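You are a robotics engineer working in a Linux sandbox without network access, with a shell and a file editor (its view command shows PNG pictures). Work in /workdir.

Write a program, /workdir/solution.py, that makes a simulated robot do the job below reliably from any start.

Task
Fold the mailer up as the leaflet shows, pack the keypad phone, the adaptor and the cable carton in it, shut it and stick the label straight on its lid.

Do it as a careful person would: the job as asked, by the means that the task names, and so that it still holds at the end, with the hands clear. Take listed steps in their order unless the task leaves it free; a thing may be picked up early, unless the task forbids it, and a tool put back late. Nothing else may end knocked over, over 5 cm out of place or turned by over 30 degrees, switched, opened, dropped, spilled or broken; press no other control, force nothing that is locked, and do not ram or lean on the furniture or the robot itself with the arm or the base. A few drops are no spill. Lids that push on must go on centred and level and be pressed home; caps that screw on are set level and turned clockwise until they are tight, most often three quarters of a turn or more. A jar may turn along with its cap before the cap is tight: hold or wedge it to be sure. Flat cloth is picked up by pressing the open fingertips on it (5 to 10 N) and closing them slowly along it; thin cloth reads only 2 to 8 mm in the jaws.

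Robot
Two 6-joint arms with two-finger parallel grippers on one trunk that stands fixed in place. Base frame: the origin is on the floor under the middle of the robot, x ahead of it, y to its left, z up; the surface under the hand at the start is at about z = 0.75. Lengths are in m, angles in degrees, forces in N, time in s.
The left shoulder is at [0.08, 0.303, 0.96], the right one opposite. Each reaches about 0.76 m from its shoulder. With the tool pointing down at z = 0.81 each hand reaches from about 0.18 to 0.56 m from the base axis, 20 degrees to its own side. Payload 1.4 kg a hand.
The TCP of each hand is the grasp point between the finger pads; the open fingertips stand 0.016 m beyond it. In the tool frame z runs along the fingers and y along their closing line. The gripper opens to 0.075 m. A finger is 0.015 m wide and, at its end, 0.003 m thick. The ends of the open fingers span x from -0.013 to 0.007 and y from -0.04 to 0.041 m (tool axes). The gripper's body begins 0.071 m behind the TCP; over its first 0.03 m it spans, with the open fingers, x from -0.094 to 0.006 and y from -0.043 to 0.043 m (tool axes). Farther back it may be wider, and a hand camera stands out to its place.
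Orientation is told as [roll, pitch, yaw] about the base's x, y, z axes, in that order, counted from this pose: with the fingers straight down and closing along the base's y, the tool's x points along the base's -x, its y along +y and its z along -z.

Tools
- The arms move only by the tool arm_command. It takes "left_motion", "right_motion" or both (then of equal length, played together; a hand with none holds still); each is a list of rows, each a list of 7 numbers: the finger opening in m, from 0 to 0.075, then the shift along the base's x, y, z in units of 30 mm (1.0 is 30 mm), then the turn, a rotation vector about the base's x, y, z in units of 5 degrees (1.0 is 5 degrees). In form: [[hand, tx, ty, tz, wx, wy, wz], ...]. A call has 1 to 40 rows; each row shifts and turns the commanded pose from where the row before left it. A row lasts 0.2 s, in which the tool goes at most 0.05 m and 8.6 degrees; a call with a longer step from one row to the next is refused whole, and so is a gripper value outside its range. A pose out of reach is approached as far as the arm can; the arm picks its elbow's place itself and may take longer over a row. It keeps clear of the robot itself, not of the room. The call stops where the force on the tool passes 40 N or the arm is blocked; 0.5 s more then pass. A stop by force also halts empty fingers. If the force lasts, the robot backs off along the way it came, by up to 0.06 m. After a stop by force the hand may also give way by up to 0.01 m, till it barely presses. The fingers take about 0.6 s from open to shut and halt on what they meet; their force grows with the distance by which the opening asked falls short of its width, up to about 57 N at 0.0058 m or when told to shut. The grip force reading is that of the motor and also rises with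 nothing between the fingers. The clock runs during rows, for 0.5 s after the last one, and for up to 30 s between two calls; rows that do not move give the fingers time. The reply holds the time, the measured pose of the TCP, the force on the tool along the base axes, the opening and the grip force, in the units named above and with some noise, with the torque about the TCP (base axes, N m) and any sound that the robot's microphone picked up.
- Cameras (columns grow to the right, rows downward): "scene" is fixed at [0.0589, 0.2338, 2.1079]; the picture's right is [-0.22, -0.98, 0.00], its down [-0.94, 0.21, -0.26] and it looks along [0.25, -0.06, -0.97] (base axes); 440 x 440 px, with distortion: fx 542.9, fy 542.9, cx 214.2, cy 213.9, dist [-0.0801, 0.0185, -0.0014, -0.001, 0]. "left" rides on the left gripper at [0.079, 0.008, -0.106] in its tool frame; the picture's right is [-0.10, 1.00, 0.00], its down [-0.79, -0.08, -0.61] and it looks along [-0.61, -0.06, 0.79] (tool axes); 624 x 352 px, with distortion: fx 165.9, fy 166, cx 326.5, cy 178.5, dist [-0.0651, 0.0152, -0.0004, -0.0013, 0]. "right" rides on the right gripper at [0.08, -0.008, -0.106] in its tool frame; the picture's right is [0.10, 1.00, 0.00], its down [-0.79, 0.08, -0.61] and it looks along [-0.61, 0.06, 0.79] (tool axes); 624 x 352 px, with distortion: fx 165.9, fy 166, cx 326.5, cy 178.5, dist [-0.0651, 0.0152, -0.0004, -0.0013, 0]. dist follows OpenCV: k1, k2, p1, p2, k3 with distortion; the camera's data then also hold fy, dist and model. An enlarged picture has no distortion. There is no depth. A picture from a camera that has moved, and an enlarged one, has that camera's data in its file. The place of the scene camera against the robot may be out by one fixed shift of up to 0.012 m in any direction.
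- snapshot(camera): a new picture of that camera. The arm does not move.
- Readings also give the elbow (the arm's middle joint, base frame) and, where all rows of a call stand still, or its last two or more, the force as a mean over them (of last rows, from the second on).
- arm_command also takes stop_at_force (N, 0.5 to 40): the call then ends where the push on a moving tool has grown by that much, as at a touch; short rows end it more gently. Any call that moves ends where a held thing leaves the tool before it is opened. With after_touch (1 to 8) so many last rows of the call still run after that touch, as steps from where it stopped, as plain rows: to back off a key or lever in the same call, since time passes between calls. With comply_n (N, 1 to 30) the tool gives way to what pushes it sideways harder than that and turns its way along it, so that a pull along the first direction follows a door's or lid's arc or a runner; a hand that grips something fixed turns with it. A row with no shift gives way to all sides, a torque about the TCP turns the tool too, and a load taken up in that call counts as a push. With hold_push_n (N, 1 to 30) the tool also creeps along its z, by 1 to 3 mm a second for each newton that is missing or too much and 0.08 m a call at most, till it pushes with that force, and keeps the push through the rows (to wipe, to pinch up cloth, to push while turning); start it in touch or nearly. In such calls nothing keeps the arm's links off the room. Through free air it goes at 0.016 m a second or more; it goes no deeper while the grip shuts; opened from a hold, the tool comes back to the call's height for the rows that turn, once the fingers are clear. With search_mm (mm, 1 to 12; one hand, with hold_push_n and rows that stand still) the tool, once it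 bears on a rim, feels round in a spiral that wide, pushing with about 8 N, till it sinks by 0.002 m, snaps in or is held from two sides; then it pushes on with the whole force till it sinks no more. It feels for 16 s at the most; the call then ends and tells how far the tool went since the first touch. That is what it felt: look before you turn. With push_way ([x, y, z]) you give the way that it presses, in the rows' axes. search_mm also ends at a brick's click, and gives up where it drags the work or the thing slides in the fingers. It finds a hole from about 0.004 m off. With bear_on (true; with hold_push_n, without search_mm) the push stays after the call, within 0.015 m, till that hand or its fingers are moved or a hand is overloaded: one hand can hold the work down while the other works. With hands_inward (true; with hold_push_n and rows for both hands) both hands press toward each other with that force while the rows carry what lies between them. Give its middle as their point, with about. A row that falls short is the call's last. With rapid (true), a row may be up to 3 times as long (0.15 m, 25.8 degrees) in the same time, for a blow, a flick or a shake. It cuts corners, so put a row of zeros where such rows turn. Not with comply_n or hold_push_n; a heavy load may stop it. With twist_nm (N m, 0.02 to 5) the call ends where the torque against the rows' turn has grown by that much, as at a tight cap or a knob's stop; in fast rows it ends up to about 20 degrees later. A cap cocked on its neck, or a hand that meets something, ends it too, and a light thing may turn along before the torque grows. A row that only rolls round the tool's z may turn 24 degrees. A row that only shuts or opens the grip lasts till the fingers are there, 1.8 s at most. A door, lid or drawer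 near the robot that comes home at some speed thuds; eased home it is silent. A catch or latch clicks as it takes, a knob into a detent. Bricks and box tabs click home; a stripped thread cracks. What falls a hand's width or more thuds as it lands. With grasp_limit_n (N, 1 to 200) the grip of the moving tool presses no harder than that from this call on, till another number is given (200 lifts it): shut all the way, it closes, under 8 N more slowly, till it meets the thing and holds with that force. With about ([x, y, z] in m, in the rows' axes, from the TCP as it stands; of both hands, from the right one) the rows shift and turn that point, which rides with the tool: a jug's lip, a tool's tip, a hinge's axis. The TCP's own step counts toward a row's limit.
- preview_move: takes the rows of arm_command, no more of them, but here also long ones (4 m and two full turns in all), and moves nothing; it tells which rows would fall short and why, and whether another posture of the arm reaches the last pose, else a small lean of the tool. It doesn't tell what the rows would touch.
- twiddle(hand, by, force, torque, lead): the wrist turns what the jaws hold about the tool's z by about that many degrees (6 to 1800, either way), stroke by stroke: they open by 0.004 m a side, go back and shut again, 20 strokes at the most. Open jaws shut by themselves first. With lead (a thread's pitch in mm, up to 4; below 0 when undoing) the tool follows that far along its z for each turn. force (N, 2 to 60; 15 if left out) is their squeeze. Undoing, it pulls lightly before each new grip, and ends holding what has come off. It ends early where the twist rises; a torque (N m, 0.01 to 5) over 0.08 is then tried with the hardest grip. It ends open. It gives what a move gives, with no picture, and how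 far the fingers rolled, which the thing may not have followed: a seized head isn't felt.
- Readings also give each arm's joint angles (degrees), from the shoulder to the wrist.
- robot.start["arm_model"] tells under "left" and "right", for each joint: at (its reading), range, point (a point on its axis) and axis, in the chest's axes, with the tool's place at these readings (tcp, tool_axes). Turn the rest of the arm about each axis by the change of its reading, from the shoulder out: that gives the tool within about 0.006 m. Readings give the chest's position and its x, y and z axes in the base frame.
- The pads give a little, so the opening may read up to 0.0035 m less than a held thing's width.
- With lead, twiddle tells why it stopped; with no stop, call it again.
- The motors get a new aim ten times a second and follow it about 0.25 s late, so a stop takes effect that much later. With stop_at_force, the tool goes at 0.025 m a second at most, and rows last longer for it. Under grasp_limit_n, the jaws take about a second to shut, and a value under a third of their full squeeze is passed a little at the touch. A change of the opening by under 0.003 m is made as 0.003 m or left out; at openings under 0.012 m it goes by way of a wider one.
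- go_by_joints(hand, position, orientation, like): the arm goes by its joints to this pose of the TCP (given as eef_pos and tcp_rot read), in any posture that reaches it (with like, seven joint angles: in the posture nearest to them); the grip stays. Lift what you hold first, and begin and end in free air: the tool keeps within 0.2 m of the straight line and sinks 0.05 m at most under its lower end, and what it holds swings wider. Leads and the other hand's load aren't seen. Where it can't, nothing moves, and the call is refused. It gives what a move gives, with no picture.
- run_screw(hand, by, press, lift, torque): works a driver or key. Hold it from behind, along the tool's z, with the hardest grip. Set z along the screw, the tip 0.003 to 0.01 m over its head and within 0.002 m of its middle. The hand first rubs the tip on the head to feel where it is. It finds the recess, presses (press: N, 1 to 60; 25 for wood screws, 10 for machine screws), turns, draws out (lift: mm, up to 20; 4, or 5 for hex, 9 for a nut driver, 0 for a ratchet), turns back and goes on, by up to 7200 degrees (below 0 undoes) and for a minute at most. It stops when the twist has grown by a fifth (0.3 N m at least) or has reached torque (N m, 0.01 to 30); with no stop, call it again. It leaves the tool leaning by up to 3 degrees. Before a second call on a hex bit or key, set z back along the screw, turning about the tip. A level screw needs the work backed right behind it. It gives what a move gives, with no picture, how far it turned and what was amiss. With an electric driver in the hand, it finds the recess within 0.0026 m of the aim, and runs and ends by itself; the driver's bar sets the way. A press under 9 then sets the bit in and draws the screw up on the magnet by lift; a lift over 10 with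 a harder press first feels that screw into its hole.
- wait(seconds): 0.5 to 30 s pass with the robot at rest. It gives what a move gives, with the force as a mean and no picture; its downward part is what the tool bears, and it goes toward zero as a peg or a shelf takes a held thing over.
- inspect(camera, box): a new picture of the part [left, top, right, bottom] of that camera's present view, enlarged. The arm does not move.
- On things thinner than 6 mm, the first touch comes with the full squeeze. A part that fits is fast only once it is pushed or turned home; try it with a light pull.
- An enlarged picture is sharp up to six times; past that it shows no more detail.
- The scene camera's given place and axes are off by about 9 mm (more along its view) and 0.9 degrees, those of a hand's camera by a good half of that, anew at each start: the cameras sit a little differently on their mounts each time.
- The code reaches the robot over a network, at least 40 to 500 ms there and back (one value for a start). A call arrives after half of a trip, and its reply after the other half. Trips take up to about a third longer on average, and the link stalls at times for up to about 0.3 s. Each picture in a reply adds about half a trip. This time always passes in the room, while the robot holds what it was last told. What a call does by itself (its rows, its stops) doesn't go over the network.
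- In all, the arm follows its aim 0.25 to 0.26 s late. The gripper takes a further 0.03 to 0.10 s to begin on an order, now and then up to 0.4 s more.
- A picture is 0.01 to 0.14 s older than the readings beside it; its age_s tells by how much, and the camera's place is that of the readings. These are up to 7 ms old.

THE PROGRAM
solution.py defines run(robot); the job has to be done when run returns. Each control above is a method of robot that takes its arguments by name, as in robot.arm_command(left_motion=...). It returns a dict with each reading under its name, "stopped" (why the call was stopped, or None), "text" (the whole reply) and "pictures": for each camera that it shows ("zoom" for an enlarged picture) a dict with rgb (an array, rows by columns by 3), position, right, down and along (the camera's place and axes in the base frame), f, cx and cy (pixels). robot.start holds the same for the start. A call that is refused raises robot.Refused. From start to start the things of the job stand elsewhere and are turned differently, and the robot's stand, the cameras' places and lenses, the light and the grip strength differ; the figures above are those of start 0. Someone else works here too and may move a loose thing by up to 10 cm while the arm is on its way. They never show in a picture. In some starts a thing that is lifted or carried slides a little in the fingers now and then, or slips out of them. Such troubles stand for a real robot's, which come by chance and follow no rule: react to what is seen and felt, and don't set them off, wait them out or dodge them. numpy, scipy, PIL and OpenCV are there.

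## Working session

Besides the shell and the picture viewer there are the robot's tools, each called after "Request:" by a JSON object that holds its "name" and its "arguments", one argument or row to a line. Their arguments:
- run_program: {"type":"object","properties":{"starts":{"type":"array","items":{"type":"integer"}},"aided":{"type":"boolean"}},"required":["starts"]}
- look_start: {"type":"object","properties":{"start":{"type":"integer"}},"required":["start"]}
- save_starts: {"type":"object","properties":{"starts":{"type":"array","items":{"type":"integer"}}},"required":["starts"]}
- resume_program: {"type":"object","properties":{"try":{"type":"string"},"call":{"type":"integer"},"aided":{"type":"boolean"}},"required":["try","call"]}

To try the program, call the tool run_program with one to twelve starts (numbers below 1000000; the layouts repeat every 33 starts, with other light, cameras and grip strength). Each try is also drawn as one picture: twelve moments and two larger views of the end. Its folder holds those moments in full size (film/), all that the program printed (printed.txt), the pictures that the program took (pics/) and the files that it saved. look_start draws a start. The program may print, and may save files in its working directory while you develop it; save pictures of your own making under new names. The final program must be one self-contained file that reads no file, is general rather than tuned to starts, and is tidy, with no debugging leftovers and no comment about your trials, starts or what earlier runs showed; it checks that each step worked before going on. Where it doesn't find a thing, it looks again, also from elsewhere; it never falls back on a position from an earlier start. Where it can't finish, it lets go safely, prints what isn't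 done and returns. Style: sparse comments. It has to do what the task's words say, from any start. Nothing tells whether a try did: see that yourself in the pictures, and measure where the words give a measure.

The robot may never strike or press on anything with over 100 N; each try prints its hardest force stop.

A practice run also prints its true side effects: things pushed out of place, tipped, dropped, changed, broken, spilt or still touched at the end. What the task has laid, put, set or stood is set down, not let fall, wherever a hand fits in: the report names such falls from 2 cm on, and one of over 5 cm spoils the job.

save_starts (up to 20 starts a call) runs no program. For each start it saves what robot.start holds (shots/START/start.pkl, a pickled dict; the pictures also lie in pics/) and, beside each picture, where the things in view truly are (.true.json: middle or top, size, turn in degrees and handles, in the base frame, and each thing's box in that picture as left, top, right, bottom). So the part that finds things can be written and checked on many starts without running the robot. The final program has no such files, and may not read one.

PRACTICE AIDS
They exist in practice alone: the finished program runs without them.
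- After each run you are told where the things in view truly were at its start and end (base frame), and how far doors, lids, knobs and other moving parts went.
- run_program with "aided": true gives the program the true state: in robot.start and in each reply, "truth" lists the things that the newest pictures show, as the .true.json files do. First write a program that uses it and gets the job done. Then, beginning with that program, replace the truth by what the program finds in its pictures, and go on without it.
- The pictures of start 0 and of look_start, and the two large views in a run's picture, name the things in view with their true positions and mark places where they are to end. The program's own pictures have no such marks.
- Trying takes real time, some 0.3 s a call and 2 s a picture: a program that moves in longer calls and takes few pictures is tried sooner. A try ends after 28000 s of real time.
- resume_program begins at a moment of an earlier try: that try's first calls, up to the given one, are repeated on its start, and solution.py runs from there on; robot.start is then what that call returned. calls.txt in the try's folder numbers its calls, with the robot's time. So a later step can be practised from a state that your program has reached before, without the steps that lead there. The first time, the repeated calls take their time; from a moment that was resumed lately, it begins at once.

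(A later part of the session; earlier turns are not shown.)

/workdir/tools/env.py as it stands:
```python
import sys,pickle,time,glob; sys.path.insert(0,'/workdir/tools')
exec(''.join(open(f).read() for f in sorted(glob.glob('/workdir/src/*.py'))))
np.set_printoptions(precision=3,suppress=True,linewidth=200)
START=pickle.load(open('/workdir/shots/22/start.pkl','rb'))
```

```bash
cd /workdir && cat src/b_see.py && cat tools/meas.py && ls runs/095_start124 | head -50
```

```text
class View:
    """A picture and the camera that took it; less the camera's tone, white has no hue and the bench no light."""

    WOOD = vec(-0.26, 0.54, 0)

    def __init__(self, picture, tone=(0, 0, 0)):
        self.rgb = np.asarray(picture["rgb"])
        self.o = vec(*picture["position"])
        axes = np.column_stack([picture[k] for k in ("right", "down", "along")])
        self.R = Rotation.from_matrix(axes).as_matrix()
        self.f = vec(picture["f"], picture.get("fy", picture["f"]))
        self.c = vec(picture["cx"], picture["cy"])
        self.dist = np.zeros(5) if picture.get("dist") is None else vec(*picture["dist"])
        self.size = vec(*self.rgb.shape[1::-1])
        self.log = np.log(cv2.GaussianBlur(self.rgb.astype(np.float32), (0, 0), 0.8) + 6)
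        self.hue = cv2.GaussianBlur(self.log[..., [1, 0]] - self.log[..., [0, 2]], (0, 0), 1.0) - np.float32(tone[:2])
        self.log -= np.float32(tone[2])

    def tone(self):
        """The camera's tone, from the bench: the warmest of the common colours before the robot."""
        grid = np.dstack([*np.mgrid[0.3:0.7:0.005, -0.4:0.4:0.005], np.full((80, 160), BENCH)])
        px = self.project(grid)
        use = self.shows(px) & ((grid - self.o) @ self.R[:, 2] > 0.05)
        colours = np.dstack([self.sample(self.hue, px), self.sample(self.log, px)[..., 1]])[use]
        colours = colours[(colours[:, 1] - colours[:, 0] > 0.35) & (colours[:, 2] > 3.5)]
        pale = colours[:, 0] - 0.4 * colours[:, 1]
        return np.median(colours[abs(pale - np.percentile(pale, 15)) < 0.05], 0) - self.WOOD

    def moved(self, x, pivot):
        view, turn = copy.copy(self), expm(x[3:])
        view.o, view.R = pivot + turn @ (self.o - pivot) + x[:3], turn @ self.R
        return view

    def project(self, P):
        Q = (P - self.o) @ self.R
        n = np.clip(Q[..., :2] / np.maximum(Q[..., 2:], 1e-3), -4, 4)
        x, y = n[..., 0], n[..., 1]
        k1, k2, p1, p2, _ = self.dist
        r = x * x + y * y
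        s = 1 + k1 * r + k2 * r * r
        return np.stack([x * s + 2 * p1 * x * y + p2 * (r + 2 * x * x),
                         y * s + p1 * (r + 2 * y * y) + 2 * p2 * x * y], -1) * self.f + self.c

    def rays(self, px):
        n = ((np.asarray(px, float) - self.c) / self.f).reshape(-1, 1, 2)
        n = cv2.undistortPoints(n, np.eye(3), self.dist)[:, 0]
        return np.c_[n, np.ones(len(n))] @ self.R.T

    def lift(self, px, z):
        d = self.rays(px)
        return self.o + d * (z - self.o[2]) / d[:, 2:]

    def shows(self, px, margin=0):
        return ((px > margin) & (px < self.size - 1 - margin)).all(-1)

    def sample(self, image, px):
        px = px.astype(np.float32)
        return cv2.remap(image, px[..., 0], px[..., 1], cv2.INTER_LINEAR, borderMode=cv2.BORDER_REPLICATE)


def mirrored(half):
    return half + [(u, -v) for u, v in half[::-1]]


def blank_panels():
    """Each panel's parent, the way it reaches out from its crease, and its outline in mm."""
    panels = {
        "floor": (None, (0, 0), mirrored([(-54, 95.7), (54, 95.7)])),
        "front": ("floor", (-1, 0), mirrored([(-106, 2), (-109, 8), (-116.2, 10.5), (-116.2, 92.2), (-54, 92.2)])),
        "back": ("floor", (1, 0), mirrored([(54, 92.2), (117, 92.2)])),
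        "lid": ("back", (1, 0), mirrored([(117, 84.5), (221.5, 84.5)])),
        "tuck": ("lid", (1, 0), mirrored([(221.5, 80), (260, 80), (272, 74), (278, 57)])),
    }
    ear = [(56.5, 92.2), (56.5, 139), (60, 142), (99.5, 142), (113.5, 118), (115, 92.2)]
    sides = {
        "front ear": ("front", [(-u, v) for u, v in ear[::-1]]),
        "back ear": ("back", ear),
        "outer": ("floor", [(-55.5, 95.7), (-55.5, 158.8), (55.5, 158.8), (55.5, 95.7)]),
        "top": ("outer", [(-52, 158.8), (-52, 165.6), (52, 165.6), (52, 158.8)]),
        "inner": ("top", [(-52, 165.6), (-48.5, 227.6), (48.5, 227.6), (52, 165.6)]),
        "wing": ("lid", [(120, 84.5), (126, 103), (137, 117), (151, 130), (164, 138.5), (196, 138.5), (215, 84.5)]),
    }
    for hand, s in SIDE.items():
        for name, (parent, outline) in sides.items():
            parent = f"{hand} {parent}" if parent in sides else parent
            panels[f"{hand} {name}"] = (parent, (0, s), [(u, s * v) for u, v in outline[::s]])
    return panels


class Mailer:
    """Where the mailer lies and how far each crease is folded."""

    PANELS = blank_panels()
    CARD = 0.003

    def __init__(self, frame, folds=None):
        self.frame = frame
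        self.folds = dict.fromkeys(self.PANELS, 0.0) | (folds or {})

    def varied(self, x, names=()):
        f = self.frame
        folds = {n: self.folds[n] + np.degrees(a) for n, a in zip(names, x[3:])}
        return Mailer(Frame(f.o[0] + x[0], f.o[1] + x[1], f.yaw + np.degrees(x[2])), self.folds | folds)

    @classmethod
    def outline(cls, name):
        flat = np.array(cls.PANELS[name][2]) / 1000
        return np.c_[flat, np.full(len(flat), cls.CARD / 2)]

    def placements(self):
        """For each panel, the turn and shift that take it from the flat blank to its place."""
        placed = {None: (self.frame.R, self.frame.o)}
        for name, (parent, way, _) in self.PANELS.items():
            R, t = placed[parent]
            if self.folds[name]:
                way = vec(*way, 0)
                crease = way * (self.outline(name) @ way).min() + (0, 0, self.CARD / 2)
                turn = expm(cross(way, (0, 0, 1)) * np.radians(self.folds[name]))
                R, t = R @ turn, t + R @ (crease - turn @ crease)
            placed[name] = R, t
        del placed[None]
        return placed

    def polygons(self):
        return {name: self.outline(name) @ R.T + t for name, (R, t) in self.placements().items()}

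    def distance(self, P):
        """How near these points come to the panels that stand up."""
        gaps = [1.0]
        for name, (R, t) in self.placements().items():
            corners, Q = self.outline(name), (P - t) @ R
            if (corners @ R[2] + t[2]).max() > BENCH + 0.012:
                gaps.append(np.linalg.norm(Q - np.clip(Q, corners.min(0), corners.max(0)), axis=1).min() - self.CARD / 2)
        return min(gaps)

    def silhouette(self, view):
        mask = np.zeros(view.rgb.shape[:2], np.uint8)
        for corners in self.polygons().values():
            ring = np.concatenate([np.linspace(a, b, 4, False) for a, b in zip(corners, np.roll(corners, -1, 0))])
            cv2.fillPoly(mask, [np.round(view.project(ring) * 8).astype(np.int32)], 1, shift=3)
        return mask

    def shaded(self, view):
        """A picture with three layers: one for card, how light it is when lit from above, and one for its fluted edges."""
        image = np.zeros((*view.rgb.shape[:2], 3), np.float32)
        panels = [(self.outline(name) @ R.T + t, R[:, 2]) for name, (R, t) in self.placements().items()]
        for corners, normal in sorted(panels, key=lambda panel: panel[0][:, 2].mean()):
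            half = normal * np.sign((view.o - corners[0]) @ normal) * self.CARD / 2
            near, far = np.round(view.project(np.array([corners + half, corners - half])) * 8).astype(np.int32)
            for edge in np.stack([near, far, np.roll(far, 1, 0), np.roll(near, 1, 0)], 1):
                cv2.fillPoly(image, [edge], (1, -0.3, 1), shift=3)
            cv2.fillPoly(image, [near], (1, 0.75 * abs(normal[2]) - 0.55, 0), shift=3)
        return image


def rim_samples(spacing=0.005):
    """Points along the edges of all panels, each with its edge's direction and its panel's number."""
    rows = []
    for k, name in enumerate(Mailer.PANELS):
        corners = Mailer.outline(name)
        for a, b in zip(corners, np.roll(corners, -1, 0)):
            n = int(np.linalg.norm(b - a) / spacing)
            rows += [np.r_[a + (b - a) * (i + 0.5) / n, unit(b - a), k] for i in range(n) if n > 1]
    rows = np.array(rows)
    return rows[:, :3], rows[:, 3:6], rows[:, 6].astype(int)


RIM, RIM_WAY, RIM_PANEL = rim_samples()


def rim(mailer, eye):
    """The edge samples on the faces turned to the eye, their directions and the ways out of the card."""
    R, t = (np.array(a)[RIM_PANEL] for a in zip(*mailer.placements().values()))
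    P, way, normal = np.einsum("nij,nj->ni", R, RIM) + t, np.einsum("nij,nj->ni", R, RIM_WAY), R[:, :, 2]
    facing = np.sign(((eye - P) * normal).sum(1))[:, None]
    return P + facing * normal * Mailer.CARD / 2, way, np.cross(normal, way)


def find_edges(view, mailer, reach):
    """Where, within reach pixels of the model's outline, the picture turns from card to bench."""
    P, way, out = rim(mailer, view.o)
    px = view.project(P)
    along = view.project(P + 1e-3 * way) - px
    normal = along[:, ::-1] * (-1, 1) / (np.linalg.norm(along, axis=1)[:, None] + 1e-9)
    normal *= np.sign((normal * (view.project(P + 1e-3 * out) - px)).sum(1))[:, None]
    ray = P - view.o
    use = view.shows(px, 8) & (ray @ view.R[:, 2] > 0.4 * np.linalg.norm(ray, axis=1))
    beyond = px[:, None] + normal[:, None] * vec(2.5, 4, 6)[:, None]
    use &= ~view.sample(mailer.silhouette(view), beyond).any(1)
    s = np.arange(-reach - 4, reach + 4.1, 0.5)
    line = px[:, None] + normal[:, None] * s[:, None]
    hue, light = view.sample(view.hue, line), view.sample(view.log, line)[..., 1]

    def drop(a, k):
        return a[:, 8 - k:len(s) - 8 - k] - a[:, 8 + k:len(s) - 8 + k]

    score = drop(hue[..., 0], 6) + 0.3 * drop(light, 4) if reach > 5 else drop(light, 2)
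    score *= (hue[:, :-16, 1] > 0.25) & (hue[:, 16:, 1] > 0.36) & (drop(hue[..., 0], 8) > 0.05)
    j, i = np.clip(score.argmax(1), 1, score.shape[1] - 2), np.arange(len(P))
    a, b, c = score[i, j - 1], score[i, j], score[i, j + 1]
    offset = s[8 + j] + 0.5 * np.clip(0.5 * (a - c) / np.minimum(a - 2 * b + c, -1e-6), -1, 1)
    found = use & (b > 0.1)
    unhidden = use & (hue[:, len(s) // 2 - 8, 1] > 0.25) & (hue[:, len(s) // 2 + 8, 1] > 0.36)
    return found, (px + normal * offset[:, None])[found], normal[found], max(unhidden.sum(), 0.4 * use.sum())


def fit_outline(vary, spread, reaches):
    """Fits the unknowns of vary(x) -> (views, mailer) to the outline seen in the pictures.

    Gives them, their covariance and the share of the unhidden outline that was found where it should be.
    """
    x = np.zeros(len(spread))
    for reach in reaches:
        views, mailer = vary(x)
        edges = [find_edges(view, mailer, reach) for view in views]

        def misses(x):
            views, mailer = vary(x)
            return np.concatenate([((view.project(rim(mailer, view.o)[0][found]) - px) * normal).sum(1)
                                   for view, (found, px, normal, _) in zip(views, edges)])

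        miss, scale = misses(x), max(0.5, reach / 5)
        J = np.column_stack([(misses(x + d) - miss) / 1e-5 for d in 1e-5 * np.eye(len(x))])
        step = np.zeros(len(x))
        for _ in range(12):
            weight = 1 / (scale ** 2 + (miss + J @ step) ** 2)
            information = (J.T * weight) @ J / 4 + np.diag(spread ** -2.0)
            step = -np.linalg.solve(information, (J.T * weight) @ miss / 4 + x / spread ** 2)
        x = x + step
    share = (abs(miss + J @ step) < 1).sum() / max(1, sum(e[3] for e in edges))
    return x, np.linalg.inv(information), share


def card_colour(hue):
    """One for card, minus one for the bench, and nought for what may hide either."""
    return np.interp(hue[..., 0] - 0.4 * hue[..., 1], (-0.45, -0.35, -0.27, -0.2), (-1, 1, 1, 0)).astype(np.float32)


def climb(view, mailer, names, scored, turn, swing, count):
    """Varies the heading and these folds in turn; scored gives a trial's score and its best shift in the picture."""
    for scale in (1, 0.3):
        for name in (*names, None, *names[:1]):
            folds, (x, y, yaw) = mailer.folds, mailer.frame.place
            trials = [Mailer(Frame(x, y, yaw + turn * s), folds) if name is None else
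                      Mailer(mailer.frame, folds | {name: folds[name] + swing * s}) for s in scale * np.linspace(-1, 1, count)]
            (_, shift), best = max(((scored(trial), trial) for trial in trials), key=lambda found: found[0][0])
            o = view.lift(view.project(best.frame.o) + shift, BENCH)[0]
            mailer = Mailer(Frame(*o[:2], best.frame.yaw), best.folds)
    return mailer


def peak(score):
    """The highest score, and how far from the middle it lies."""
    return score.max(), vec(*np.unravel_index(score.argmax(), score.shape)[::-1]) - (len(score) - 1) / 2


def detail(image):
    return image - cv2.GaussianBlur(image, (0, 0), 3)


class Relief:
    """The fine changes of hue and light in a picture, to be matched against the faces of the folded mailer."""

    def __init__(self, view, edge):
        self.view, self.card, light = view, card_colour(view.hue), view.log[..., 1]
        beyond = view.project(corners_of(edge - 0.3, edge, -0.6, 0.6) + BENCH * UP)
        cv2.fillPoly(self.card, [beyond.astype(np.int32)], 0)
        self.warm = cv2.erode(ramp(view.hue[..., 1] - view.hue[..., 0], 0.26, 0.44), np.ones((7, 7), np.uint8))[..., None]
        changes = detail(np.dstack([(view.hue[..., 0] - 0.4 * view.hue[..., 1]) / 0.04, view.log[..., 1] / 0.15]))
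        grain = ramp(cv2.GaussianBlur(abs(light - cv2.GaussianBlur(light, (0, 0), 1.2)), (0, 0), 1), 0, 0.08)
        self.seen = detail(np.dstack([cv2.GaussianBlur(np.clip(changes, -1, 1) * self.warm, (0, 0), 1), 2 * grain]))

    def cover(self, mailer, names, span):
        """Searches for the silhouette that covers most card and least bench."""
        def halved(image):
            return cv2.resize(image.astype(np.float32), None, fx=0.5, fy=0.5, interpolation=cv2.INTER_AREA)

        def scored(trial):
            score, shift = peak(cv2.matchTemplate(card, halved(trial.silhouette(view)), cv2.TM_CCORR) - strayed)
            return score - 0.6 * sum(abs(trial.folds[name] - mailer.folds[name]) for name in names), 2 * shift

        view = self.view
        n = int(span * view.f[0] / (2 * (mailer.frame.o - view.o) @ view.R[:, 2]))
        card = np.pad(halved(self.card), n)
        strayed = 40 * (np.mgrid[-n:n + 1, -n:n + 1] ** 2).sum(0) / n ** 2
        return climb(view, mailer, names, scored, 400 * span, 24 + 400 * span, 13)

    def match(self, mailer, names, n=6):
        """The mailer fitted to within n pixels, and the share of the expected relief that is seen."""
        def scored(trial):
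            shape = trial.shaded(self.view)[n:-n, n:-n]
            x, y, w, h = np.maximum(cv2.boundingRect(shape[..., 0].astype(np.uint8)), (0, 0, 1, 1))
            score = cv2.matchTemplate(self.seen[y:y + h + 2 * n, x:x + w + 2 * n], shape[y:y + h, x:x + w], cv2.TM_CCORR)
            score, shift = peak(cv2.resize(score, None, fx=5, fy=5, interpolation=cv2.INTER_CUBIC))
            return score / (1 + sum(((trial.folds[name] - mailer.folds[name]) / 15) ** 2 for name in names)), shift / 5

        best = climb(self.view, mailer, names, scored, 3, 6, 7)
        shape = best.shaded(self.view)[..., :2]
        expected = (abs(detail(cv2.GaussianBlur(shape, (0, 0), 1))) * self.warm).sum()
        return best, (shape * self.seen[..., :2]).sum() / max(expected, 100)

    def fold(self, mailer, name, angles):
        """The one of these angles at which this panel fits the picture best."""
        weights = self.seen + self.card[..., None] * (0.1, 0, 0)
        return max(angles, key=lambda a: (Mailer(mailer.frame, mailer.folds | {name: a}).shaded(self.view) * weights).sum())


def search_blank(view, near=None, cell=0.004):
    """Matches the flat blank, at every place and heading or near a frame, against the card's colour."""
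    n = int(0.31 / cell)
    middle, span = (vec(0.45, 0), 0.28) if near is None else (near.o, 0.05)
    steps = cell * np.arange(-n - int(span / cell), n + int(span / cell) + 1)
    x, y = np.meshgrid(middle[0] + steps, middle[1] + steps, indexing="ij")
    P = np.dstack([x, y, np.full_like(x, BENCH)])
    px, ray = view.project(P), P - view.o
    hue = view.sample(view.hue, px)
    seen = view.shows(px) & (ray @ view.R[:, 2] > 0.4 * np.linalg.norm(ray, axis=2))
    card = seen * card_colour(hue)
    best = (-np.inf,)
    for yaw in range(-180, 180, 4) if near is None else near.yaw + np.arange(-8, 9, 2):
        shape = np.zeros((2 * n + 1, 2 * n + 1), np.uint8)
        for corners in Mailer(Frame(0, 0, yaw)).polygons().values():
            cv2.fillPoly(shape, [np.round((corners[:, 1::-1] / cell + n) * 8).astype(np.int32)], 1, shift=3)
        pattern = 2.0 * shape - cv2.dilate(shape, np.ones((11, 11), np.uint8))
        score = cv2.matchTemplate(card, pattern.astype(np.float32), cv2.TM_CCORR) / abs(pattern).sum()
        i, j = np.unravel_index(score.argmax(), score.shape)
        best = max(best, (score[i, j], x[i + n, 0], y[0, j + n], yaw))
    return best[0], Mailer(Frame(*best[1:]))
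exec(open('/workdir/tools/env.py').read())
def load_meas(f):
    n,png,d,tone,place,folds,names,span,parts=pickle.load(open(f,'rb'))
    rgb=cv2.imdecode(png,1)[...,::-1].copy()
    v=View(dict(rgb=rgb,position=d['o'],right=d['R'][:,0],down=d['R'][:,1],along=d['R'][:,2],f=d['f'][0],fy=d['f'][1],cx=d['c'][0],cy=d['c'][1],dist=d['dist']),tone)
    return v,Mailer(Frame(*place),folds),names,span,parts
def draw(v,m,k=2,col=(0,255,255),crop=None):
    im=cv2.resize(v.rgb[...,::-1],None,fx=k,fy=k,interpolation=cv2.INTER_CUBIC)
    if m is not None:
        for P in m.polygons().values(): cv2.polylines(im,[np.round(((v.project(P)+.5)*k-.5)*8).astype(np.int32)],True,col,1,cv2.LINE_AA,3)
    return im
def cut(im,v,c,r,k=2):
    x,y=(v.project(c)*k).astype(int); im=np.pad(im,((r,r),(r,r),(0,0))); return im[y:y+2*r,x:x+2*r]
def tile(ims,cols,name='a'):
    ims=list(ims)
    while len(ims)%cols: ims.append(ims[0]*0)
    cv2.imwrite(f'/workdir/view/{name}.png',np.vstack([np.hstack(ims[i:i+cols]) for i in range(0,len(ims),cols)]))
calls.txt
ck_fold_ends.pkl
ck_fold_flaps.pkl
ck_fold_left_ears.pkl
ck_fold_left_side.pkl
ck_fold_right_ears.pkl
ck_fold_right_side.pkl
ck_make_room.pkl
ck_pack_all.pkl
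ck_place_blank.pkl
ck_survey.pkl
film
film.png
log.txt
meas_138.pkl
meas_167.pkl
meas_183.pkl
meas_200.pkl
meas_212.pkl
meas_239.pkl
meas_243.pkl
meas_250.pkl
meas_252.pkl
meas_254.pkl
meas_256.pkl
meas_258.pkl
meas_265.pkl
meas_289.pkl
meas_299.pkl
meas_332.pkl
meas_363.pkl
meas_364.pkl
meas_369.pkl
meas_383.pkl
meas_393.pkl
meas_412.pkl
meas_426.pkl
meas_435.pkl
meas_450.pkl
meas_459.pkl
meas_466.pkl
meas_467.pkl
meas_482.pkl
meas_504.pkl
meas_505.pkl
meas_542.pkl
meas_543.pkl
meas_563.pkl
meas_564.pkl
meas_582.pkl
```

```bash
cd /workdir && sed -n 64,200p runs/095_start123/log.txt | sed -E 's/ (lbe|lfe|liw|low|lwt|rbe|rfe|riw|row|rwt)=-?[0-3]( |$)/ /g' | cut -c1-170
```

```text
#### place_blank call 103 t=137 real 412
103 #### m[5 -6 2] -1 
== ckpt place_blank call 103
104 pry_front+8 L[-85 61 40] F[1 0 1] w75 m[5 -6 2] -1 
105 follow+5 L[-84 62 6] F[-1 0 2] w75 m[5 -6 2] -1 
106 follow+5 L[-85 61 9] F[0 1 -2] w75 m[5 -6 2] -1 
107 pry_front+10 L[-86 60 0] F[-2 -3 21] w74 m[5 -6 1] -1 
108 pry_front+12 L[-84 60 -1] F[-3 -2 23] w71 m[5 -6 1] -1 
109 pry_front+12 L[-83 60 -1] F[-5 1 23] w69 g3 m[5 -6 1] -1 
110 pry_front+12 L[-82 60 -1] F[-3 -1 22] w69 g15 m[5 -6 1] -1 
111 pry_front+16 L[-78 61 13] F[-4 1 14] w67 g8 m[5 -6 1] -1 fw=25
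112 pry_front+16 L[-74 61 19] F[-3 -1 12] w66 g2 m[5 -6 1] -1 fw=38
113 pry_front+21 L[-83 60 78] F[2 -3 0] w75 m[5 -6 1] -1 fw=14
   .pry_front True -0.047
   .measure 0.45 (0.372 0.094 10) err [ 5 -7  1] -1 t0 {'back': 0.0, 'lid': 0.0} [-0.0, -0.0, 14.1]
   track [372.  94.] 9.7 {} True
114 seen m[5 -7 1] -1 fw=14
115 scoop_fro+3 R[-93 -78 74] F[-4 -10 5] w72 m[5 -7 1] -1 fw=14
116 hold+2 L[91 70 76] F[-3 0 0] w0 m[5 -7 1] -1 fw=14
117 hold+3 L[89 73 3] F[0 0 15] w0 m[5 -7 2] -1 fw=14
118 hold+5 L[84 73 -1] F[0 1 23] w0 m[5 -7 2] -1 fw=14
119 follow+5 R[-98 -60 31] F[0 -2 0] w69 m[5 -7 2] -1 fw=14
120 scoop_fro+8 R[-96 -60 26] F[-1 0 0] w69 m[5 -7 2] -1 fw=14
121 scoop_fro+8 R[-87 -56 27] F[-1 -1 1] w69 m[5 -7 2] -1 fw=14
122 scoop_fro+8 R[-80 -57 24] F[-2 -1 1] w69 m[5 -7 2] -1 fw=14
123 follow+5 R[-80 -55 42] F[1 1 -1] w59 m[6 -7 5] -1 t4 bw=4 fw=18
124 follow+5 R[-82 -57 25] F[-4 0 0] w29 m[6 -8 5] 0 t4 bw=4 fw=22
125 follow+5 R[-81 -57 26] F[-4 -1 1] w29 g2 m[6 -8 5] 0 t4 bw=4 fw=22
126 follow+5 R[-81 -57 26] F[-4 -2 0] w29 m[6 -8 5] 0 t4 bw=4 fw=22
127 follow+5 R[-75 -54 31] F[-3 0 -1] w29 m[7 -8 8] 0 t7 bw=7 fw=22
128 scoop_fro+13 R[-65 -50 42] F[-3 -1 0] w2 g51 m[6 -7 12] -1 t11 bw=11 fw=41 
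   .scoop_front True
129 follow+5 R[-60 -50 61] F[4 4 -4] w2 g51 m[9 -7 21] -1 t21 bw=21 fw=33 
130 follow+5 R[-53 -51 80] F[6 4 -8] w2 g51 m[12 -9 30] -1 t31 bw=31 fw=28 
131 follow+5 R[-43 -53 97] F[5 3 -8] w2 g50 m[13 -11 38] -1 t42 bw=41 fw=24
132 follow+5 R[-27 -54 110] F[2 2 -8] w2 g51 m[18 -11 45] -1 t50 bw=49 fw=23
133 follow+5 R[-5 -54 124] F[-2 0 -8] w2 g52 m[28 -11 51] 0 t61 bw=60 fw=19 
134 follow+5 R[1 -55 127] F[-1 2 -10] w2 g51 m[31 -11 52] 0 t64 bw=63 fw=15 
135 follow+5 R[4 -55 129] F[1 3 -8] w2 g51 m[33 -11 53] 0 t65 bw=64 fw=13 
136 follow+5 R[7 -55 130] F[3 5 -8] w2 g51 m[35 -12 54] 0 t67 bw=66 fw=11 
137 crack_bac+5 R[-53 -53 86] F[3 4 -1] w2 g50 m[9 -12 33] -1 t35 bw=35 fw=25 
138 let_go+3 L[96 126 93] F[-1 0 0] w0 m[8 -11 33] -1 t35 fw=25
139 crack_bac+9 R[-39 -52 44] F[-1 0 2] w2 g51 m[11 -9 11] -1 t10 bw=28 fw=96
140 crack_bac+10 R[-75 -53 33] F[0 0 2] w2 g51 m[0 -12 7] -1 t6 fw=48
   .measure 0.38 (0.368 0.087 9) err [ 5 -6  7] -0 t6 {'back': 22.4, 'lid': 0.0} [27.6, 0.9, 48.2]
   track [368.  87.] 9.1 {'back': 22} True
141 seen m[5 -6 7] -0 t6 fw=48
142 tilt_back+10 L[167 132 117] F[2 0 -1] w50 m[5 -6 7] -0 t6 fw=48
143 tilt_back+11 L[169 81 46] F[1 1 -1] w44 m[6 -9 8] -1 t5 bw=30 fw=48 llwg=2
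144 tilt_back+13 R[-62 -55 52] F[-1 0 -1] w70 m[7 -9 1] -1 bw=29 fw=48
145 tilt_back+15 R[-76 -54 137] F[1 0 -1] w70 m[7 -9 1] -1 bw=29 fw=48
146 hold+2 R[-29 -60 118] F[0 -1 1] w0 m[7 -9 1] -1 bw=29 fw=48
147 hold+3 R[-35 -61 5] F[-1 -2 11] w0 m[7 -9 1] -1 bw=29 fw=48
148 hold+5 R[-36 -64 2] F[-5 -4 25] w0 m[7 -9 1] -1 bw=29 fw=48
149 tilt_back+17 L[160 69 63] F[2 2 -2] w44 m[7 -9 1] -1 bw=36 fw=48 llwg=6
150 follow+5 L[130 67 91] F[2 0 -2] w44 m[8 -9 1] -2 bw=49 fw=48 llwg=14
151 follow+5 L[95 64 119] F[3 1 -2] w44 m[8 -9 2] -2 bw=63 fw=48 llwg=17 l=4
152 follow+5 L[62 68 127] F[1 1 -1] w44 m[8 -9 1] -2 bw=78 fw=48 llwg=10 l=5
153 follow+5 L[25 70 127] F[3 1 -1] w44 m[8 -9 1] -1 bw=94 fw=48 llwg=7 l=5
154 follow+5 L[-9 69 120] F[4 1 -1] w44 m[8 -9 1] -1 bw=111 fw=48 llwg=7 l=4
155 tilt_back+20 L[130 139 96] F[-2 -1 0] w44 m[8 -9 1] -1 bw=49 fw=48 llwg=7
156 let_go+3 R[-29 -59 119] F[0 -1 -1] w0 m[8 -8 1] -1 fw=48 llwg=7
   .measure 0.41 (0.373 0.086 8) err [ 5 -6  1] -0 t0 {'back': 49.0, 'lid': 0.0} [49.0, 0.9, 47.7]
   track [373.  86.] 8.2 {'back': 49} True
157 seen m[5 -6 1] -0 fw=48 llwg=7
158 raise_bac+3 L[155 156 78] F[-1 -1 1] w0 m[5 -6 1] -0 bw=48 fw=48 llwg=7
159 hold+2 R[-1 -175 116] F[-4 -1 0] w0 m[5 -6 1] -0 llwg=7
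160 hold+3 R[-2 -181 4] F[-4 3 14] w0 m[5 -6 1] -0 llwg=7
161 hold+5 R[-2 -183 1] F[-4 3 26] w0 m[5 -6 1] -0 llwg=7
162 raise_bac+5 L[134 75 98] F[2 1 -2] w0 m[6 -6 9] -0 t4 bw=59 llwg=9 
163 follow+5 L[89 75 116] F[0 0 -1] w0 m[-7 -7 14] 3 t5 bw=68 llwg=10 row=2 
164 follow+5 L[53 59 127] F[1 0 -1] w0 m[-16 -7 15] 6 t6 bw=80 llwg=8 l=2 riw=2 rwt=2
165 follow+5 L[8 46 110] F[0 2 -1] w0 m[-45 -11 2] 16 bw=85 llwg=7 l=3 
166 follow+5 L[-8 32 105] F[-1 9 8] w0 m[-50 -13 3] 17 t1 bw=92 llwg=7 l=3 
167 follow+5 L[-32 29 54] F[3 2 2] w0 m[-39 -14 1] 13 bw=129 llwg=7 l=-13
168 follow+5 L[-16 35 41] F[2 1 2] w0 m[-40 -14 1] 14 bw=122 llwg=7 l=-14
169 follow+5 L[-27 41 26] F[2 0 2] w0 m[-56 -18 1] 19 bw=115 llwg=7 l=-15
170 raise_bac+10 L[85 70 120] F[1 1 0] w0 m[-64 -21 2] 21 bw=61 llwg=7 l=-14
171 let_go+3 L[84 161 139] F[-3 -2 0] w0 m[-64 -21 2] 21 llwg=7 l=-14
172 let_go+3 R[ 1 -176 122] F[-1 0 -1] w0 m[-64 -20 2] 22 llwg=7 l=-14
   ~park l[-3  0  0] r[ 3 -4 -2]
   .measure 0.12 (0.311 0.071 27) err [ -6 -13   2] 3 t0 {'back': 54.6, 'lid': 0.0} [61.4, -13.8, 47.7]
   .measure 0.02 (0.364 0.075 7) err [-53 -11   2] 23 t0 {'back': 83.6, 'lid': 0.0} [61.4, -13.8, 47.7]
   track [373.  86.] 8.2 {'back': 80} False
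175 seen m[-64 -20 2] 22 llwg=7
   .measure 0.07 (0.309 0.065 26) err [-1 -8  2] 4 t0 {'back': 54.6, 'lid': -3.8} [61.4, -13.8, 47.7]
   .measure 0.36 (0.307 0.062 30) err [ 2 -7  2] -0 t0 {'back': 59.4, 'lid': -13.2} [61.4, -13.8, 47.7]
   track [307.  62.] 30.3 {'back': 59, 'lid': -13} True
177 seen m[2 -7 2] -0 llwg=7
178 raise_bac+3 L[136 156 91] F[1 1 -1] w0 m[2 -7 2] -0 bw=60 fw=47 llwg=7 l=-14
179 hold+2 R[-2 -175 115] F[-4 1 0] w0 m[2 -7 2] -0 llwg=7
180 hold+3 R[ 0 -180 3] F[2 3 15] w0 m[2 -7 2] -0 llwg=7
181 hold+5 R[-1 -181 1] F[2 2 26] w0 m[2 -8 2] -0 llwg=7
182 raise_bac+5 L[115 72 113] F[0 0 0] w0 m[4 -9 9] -1 t4 bw=75 llwg=10 l=-14 row=2
183 follow+5 L[91 72 119] F[1 1 -2] w0 m[4 -9 9] -1 t4 bw=84 llwg=10 l=-14 row=3
184 follow+5 L[50 61 126] F[2 -1 -1] w0 m[4 -9 12] -1 t5 bw=104 llwg=8 l=-12 row=3
185 follow+5 L[11 45 112] F[1 0 0] w0 m[4 -9 2] -1 bw=120 llwg=8 l=-9
  [186] >> left hand out of reach, approached as far as the arm can: row 3 (row 3: the arm would meet the robot's body; short by 0.004 m and 1.0 degrees)
186 follow+5 L[-11 31 94] F[2 3 3] w0 m[4 -9 2] -1 bw=134 llwg=8 l=-8
  [187] >> left hand out of reach, approached as far as the arm can: row 1 (row 1: the arm would meet the robot's body; short by 0.011 m and 2.0 degrees)
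187 raise_bac+10 L[-12 31 94] F[1 1 2] w0 m[4 -9 2] -1 bw=134 llwg=8 l=-8
  [188] >> left hand out of reach, approached as far as the arm can: row 6 (row 6: the arm would meet the robot's body; short by 0.015 m and 1.0 degrees)
188 let_go+3 L[-3 107 121] F[1 -2 0] w0 m[4 -9 2] -1 llwg=8 l=-8
189 let_go+3 R[ 2 -174 123] F[-1 0 -2] w0 m[-54 -24 1] 22 t1 llwg=8 l=-12
  [190] >> left hand out of reach, approached as far as the arm can: row 2 (row 2: the arm would meet the robot's body; short by 0.032 m and 5.0 degrees)
   ~park l[-2 -5  2] r[-1  2 -2]
  [191] >> left hand out of reach, approached as far as the arm can: row 1 (row 1: the arm would meet the robot's body; short by 0.029 m and 4.0 degrees)
   ~park l[-2 -5  2] r[-1 -3  6]
   .measure 0.03 (0.309 0.071 35) err [-67 -27   1] 19 t1 {'back': 87.6, 'lid': -13.2} [68.2, -13.5, 47.1]
   .measure 0.03 (0.316 0.049 32) err [-60  -9   1] 22 t1 {'back': 85.0, 'lid': -13.2} [68.2, -13.5, 47.1]
   track [307.  62.] 30.3 {'back': 80} False
193 seen m[-58 -26 1] 24 t1 bw=68 llwg=8 l=-14
   .measure 0.03 (0.305 0.069 36) err [-63 -27   1] 18 t1 {'back': 85.2, 'lid': -11.8} [68.1, -13.5, 47.1]
   .measure 0.04 (0.331 0.058 31) err [-77  -9   1] 23 t1 {'back': 90.2, 'lid': -12.4} [68.1, -13.5, 47.1]
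   track [307.  62.] 30.3 {'back': 80, 'lid': -13} False
195 seen m[-58 -26 1] 24 t1 bw=68 llwg=8 l=-14
#### FAIL fold_ends Traceback (most recent call last):
  File "solution.py", line 2633, in steps
    try: step()
         ~~~~^^
  File "solution.py", line 2241, in fold_ends
    self.find("back")
    ~~~~~~~~~^^^^^^^^
  File "solution.py", line 1267, in find
    raise Trouble("the mailer is not to be seen")
<run_path>.Trouble: the mailer is not to be seen

196 release+2 L[17 134 126] F[0 1 1] w6 m[-57 -27 1] 24 t1 bw=67 llwg=8 l=-14
197 release+3 L[17 135 125] F[-1 1 0] w39 m[-58 -27 2] 24 t1 bw=72 llwg=8 l=-14
  [198] >> left hand out of reach, approached as far as the arm can: row 2 (row 2: the arm would meet the robot's body; short by 0.008 m and 0.0 degrees)
198 let_go+3 L[14 139 125] F[0 -1 -2] w39 m[-60 -27 1] 26 t1 bw=72 llwg=8 l=-14
  [199] >> left hand out of reach, approached as far as the arm can: row 1 (row 1: the arm would meet the robot's body; short by 0.035 m and 8.0 degrees)
   ~park l[ 1  1 -3]
200 release+2 R[-83 -242 141] F[1 0 0] w20 m[-61 -28 2] 26 t1 bw=72 llwg=8 l=-14
201 release+3 R[-84 -242 140] F[-1 0 0] w45 m[-61 -28 2] 26 t1 bw=72 llwg=8 l=-14
202 let_go+3 R[-93 -266 250] F[0 0 -1] w45 m[-61 -28 2] 26 t1 bw=72 llwg=8 l=-14
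   ~park r[-1  0 -1]
```

```bash
cd /workdir && for d in runs/095_start{2,17,115,122,126,129,130}; do echo "=== $d"; awk '/raise_bac\+3/{f=1} f{print} /raise_bac\+10/{if(f) exit}' $d/log.txt | sed -E 's/ (lbe|lfe|liw|low|lwt|rbe|rfe|riw|row|rwt|llwg|rlwg|fw)=-?[0-9]+//g' | cut -c1-110 | sed -n '4,$p'; done
```

```text
=== runs/095_start2
291 hold+5 R[-2 -177 0] F[0 0 24] w0 m[4 -5 2] -1 
292 raise_bac+5 L[141 79 98] F[2 0 -1] w0 m[4 -5 9] -1 t4 bw=56
293 follow+5 L[89 74 116] F[2 0 -2] w0 m[4 -5 9] -1 t4 bw=77 l=2
294 follow+5 L[54 62 125] F[3 0 -3] w0 m[4 -5 11] -1 t5 bw=94 l=3
295 follow+5 L[12 45 115] F[2 -1 -1] w0 m[4 -5 2] -1 bw=113 l=4
296 follow+5 L[-15 30 90] F[0 0 0] w0 m[4 -5 2] -1 bw=130 l=4
297 follow+5 L[-12 28 66] F[1 2 3] w0 m[4 -5 2] -1 bw=137 l=8
298 follow+5 L[-5 25 53] F[3 1 6] w0 m[4 -5 1] -1 bw=140 l=10
  [299] STOP stopped in row 2 (left hand): the arm was blocked (hand on something outside); the commanded pose
300 recover+7 R[-5 -174 -1] F[-1 0 26] w0 m[1 -5 2] 0 bw=134 l=2
300 follow+5 L[12 22 51] F[1 0 1] w0 m[1 -5 2] 0 bw=134 l=2
301 raise_bac+10 L[67 78 108] F[-1 0 1] w0 m[-2 -4 2] 1 bw=85 l=2
=== runs/095_start17
201 hold+5 R[-1 -176 2] F[-2 -1 25] w0 m[7 -9 2] -2 
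202 raise_bac+5 L[141 75 95] F[3 0 -1] w0 m[7 -9 10] -2 t4 bw=58
203 follow+5 L[91 75 116] F[2 1 -2] w0 m[7 -9 11] -2 t4 bw=76 l=2
204 follow+5 L[55 62 126] F[4 0 -1] w0 m[7 -9 13] -2 t5 bw=94 l=3
205 follow+5 L[10 44 113] F[3 0 -1] w0 m[7 -9 2] -2 bw=114 l=4
206 follow+5 L[-17 30 89] F[2 0 0] w0 m[7 -9 2] -2 bw=132 l=4
207 follow+5 L[-13 29 65] F[0 0 4] w0 m[7 -9 2] -2 bw=138 l=9
208 follow+5 L[-3 25 51] F[2 1 7] w0 m[7 -9 2] -2 bw=140 l=8
209 follow+5 L[-3 28 42] F[5 0 12] w0 m[7 -9 1] -2 bw=144 l=8
210 raise_bac+10 L[86 71 118] F[-2 -1 0] w0 m[7 -9 2] -2 bw=83 l=2
=== runs/095_start115
163 hold+5 R[-3 -178 -2] F[1 -1 24] w0 m[4 3 2] 1 
164 raise_bac+5 L[135 76 96] F[5 2 -1] w0 m[4 3 9] 1 t4 bw=58
165 follow+5 L[87 73 114] F[1 -1 0] w0 m[4 3 10] 1 t4 bw=78 l=2
166 follow+5 L[52 61 128] F[4 2 -2] w0 m[4 2 14] 1 t6 bw=94 l=3
167 follow+5 L[13 44 114] F[2 0 -1] w0 m[4 3 2] 1 bw=112 l=4
168 follow+5 L[-16 33 88] F[3 0 1] w0 m[4 3 2] 1 bw=131 l=4
169 follow+5 L[-11 29 65] F[1 1 3] w0 m[4 3 2] 1 bw=137 l=8
170 follow+5 L[-2 25 52] F[2 1 6] w0 m[4 3 1] 1 bw=140 l=8
171 follow+5 L[5 31 41] F[5 0 10] w0 m[4 3 1] 1 bw=143 l=2
172 raise_bac+10 L[81 70 118] F[-3 -2 0] w0 m[4 3 2] 1 bw=85 l=2
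=== runs/095_start122
192 hold+5 R[-2 -176 -4] F[1 -1 23] w0 m[9 1 2] -0 
193 raise_bac+5 L[131 75 102] F[3 0 -3] w0 m[9 1 8] -0 t3 bw=63
194 follow+5 L[91 72 117] F[3 0 -3] w0 m[9 1 10] -0 t4 bw=77 l=2
195 follow+5 L[51 61 127] F[2 1 -1] w0 m[9 1 12] -0 t5 bw=95 l=3
196 follow+5 L[12 45 113] F[2 0 -1] w0 m[9 1 2] -0 bw=112 l=4
197 follow+5 L[-17 31 90] F[1 -1 1] w0 m[9 1 2] -0 bw=130 l=4
198 follow+5 L[-13 29 64] F[2 0 2] w0 m[9 1 2] -0 bw=137 l=8
199 follow+5 L[-7 27 52] F[2 1 6] w0 m[9 1 1] -0 bw=140 l=10
200 follow+5 L[-7 31 41] F[4 0 12] w0 m[9 1 1] -0 bw=144 l=9
201 raise_bac+10 L[84 69 118] F[-1 0 -1] w0 m[9 1 2] -0 bw=83 l=2
=== runs/095_start126
168 hold+5 R[-5 -177 0] F[1 2 22] w0 m[2 2 2] 0 
169 raise_bac+5 L[135 74 95] F[1 0 1] w0 m[2 2 9] 0 t4 bw=58
170 follow+5 L[89 73 115] F[1 -1 -1] w0 m[2 2 10] 0 t4 bw=77 l=2
171 follow+5 L[53 61 126] F[3 0 0] w0 m[2 1 13] 0 t5 bw=95 l=3
172 follow+5 L[14 44 114] F[2 0 -1] w0 m[2 2 2] 0 bw=112 l=4
173 follow+5 L[-16 31 90] F[0 1 0] w0 m[2 2 2] 0 bw=131 l=4
174 follow+5 L[-11 27 66] F[0 2 3] w0 m[2 2 2] 0 bw=137 l=8
175 follow+5 L[-4 22 53] F[3 1 7] w0 m[2 2 1] 0 bw=140 l=10
  [176] STOP stopped in row 2 (left hand): the arm was blocked (hand on something outside); the commanded pose
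177 recover+7 R[-6 -176 -1] F[2 0 25] w0 m[-25 4 2] 5 bw=119
177 follow+5 L[9 22 49] F[0 -1 0] w0 m[-25 4 2] 5 bw=119
178 raise_bac+10 L[70 81 109] F[-1 0 1] w0 m[-26 4 2] 5 bw=73
=== runs/095_start129
213 hold+5 R[-2 -177 2] F[1 -2 26] w0 m[-7 0 2] 1 
214 raise_bac+5 L[141 82 98] F[2 3 0] w0 m[-7 0 10] 1 t4 bw=56
215 follow+5 L[90 74 114] F[3 0 -1] w0 m[-8 0 10] 1 t4 bw=77 l=2
216 follow+5 L[53 64 128] F[4 2 -2] w0 m[-8 0 14] 1 t6 bw=94 l=3
217 follow+5 L[10 43 115] F[4 0 0] w0 m[-8 0 2] 1 bw=113 l=4
218 follow+5 L[-18 30 90] F[3 0 0] w0 m[-8 0 2] 1 bw=131 l=4
219 follow+5 L[-17 30 66] F[1 1 4] w0 m[-8 0 2] 1 bw=138 l=10
220 follow+5 L[-2 27 52] F[3 1 5] w0 m[-8 0 2] 1 bw=140 l=7
221 follow+5 L[4 30 42] F[6 1 10] w0 m[-8 0 1] 1 bw=143 l=4
222 raise_bac+10 L[84 71 119] F[-3 0 1] w0 m[-8 0 2] 1 bw=83 l=2
=== runs/095_start130
234 hold+5 R[-1 -176 1] F[0 -1 26] w0 m[2 -2 2] -1
235 raise_bac+5 L[120 81 99] F[2 0 -2] w0 m[2 -2 8] -1 t3 bw=62
236 follow+5 L[85 79 111] F[2 -2 -2] w0 m[2 -2 9] -1 t4 bw=77
237 follow+5 L[51 64 125] F[3 1 -1] w0 m[2 -2 14] -1 t6 bw=96 l=2
238 follow+5 L[15 44 118] F[4 0 0] w0 m[2 -2 2] -1 bw=111 l=4
239 follow+5 L[-10 25 97] F[3 -1 0] w0 m[2 -2 2] -1 bw=126 l=4
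240 follow+5 L[-11 24 67] F[1 1 5] w0 m[2 -2 2] -1 bw=137 l=8
241 follow+5 L[-2 22 53] F[4 1 7] w0 m[2 -2 1] -1 bw=140 l=9
242 follow+5 L[0 28 42] F[6 0 12] w0 m[2 -2 1] -1 bw=143 l=6
243 raise_bac+10 L[78 77 111] F[-2 0 0] w0 m[2 -2 2] -1 bw=83 l=2
```

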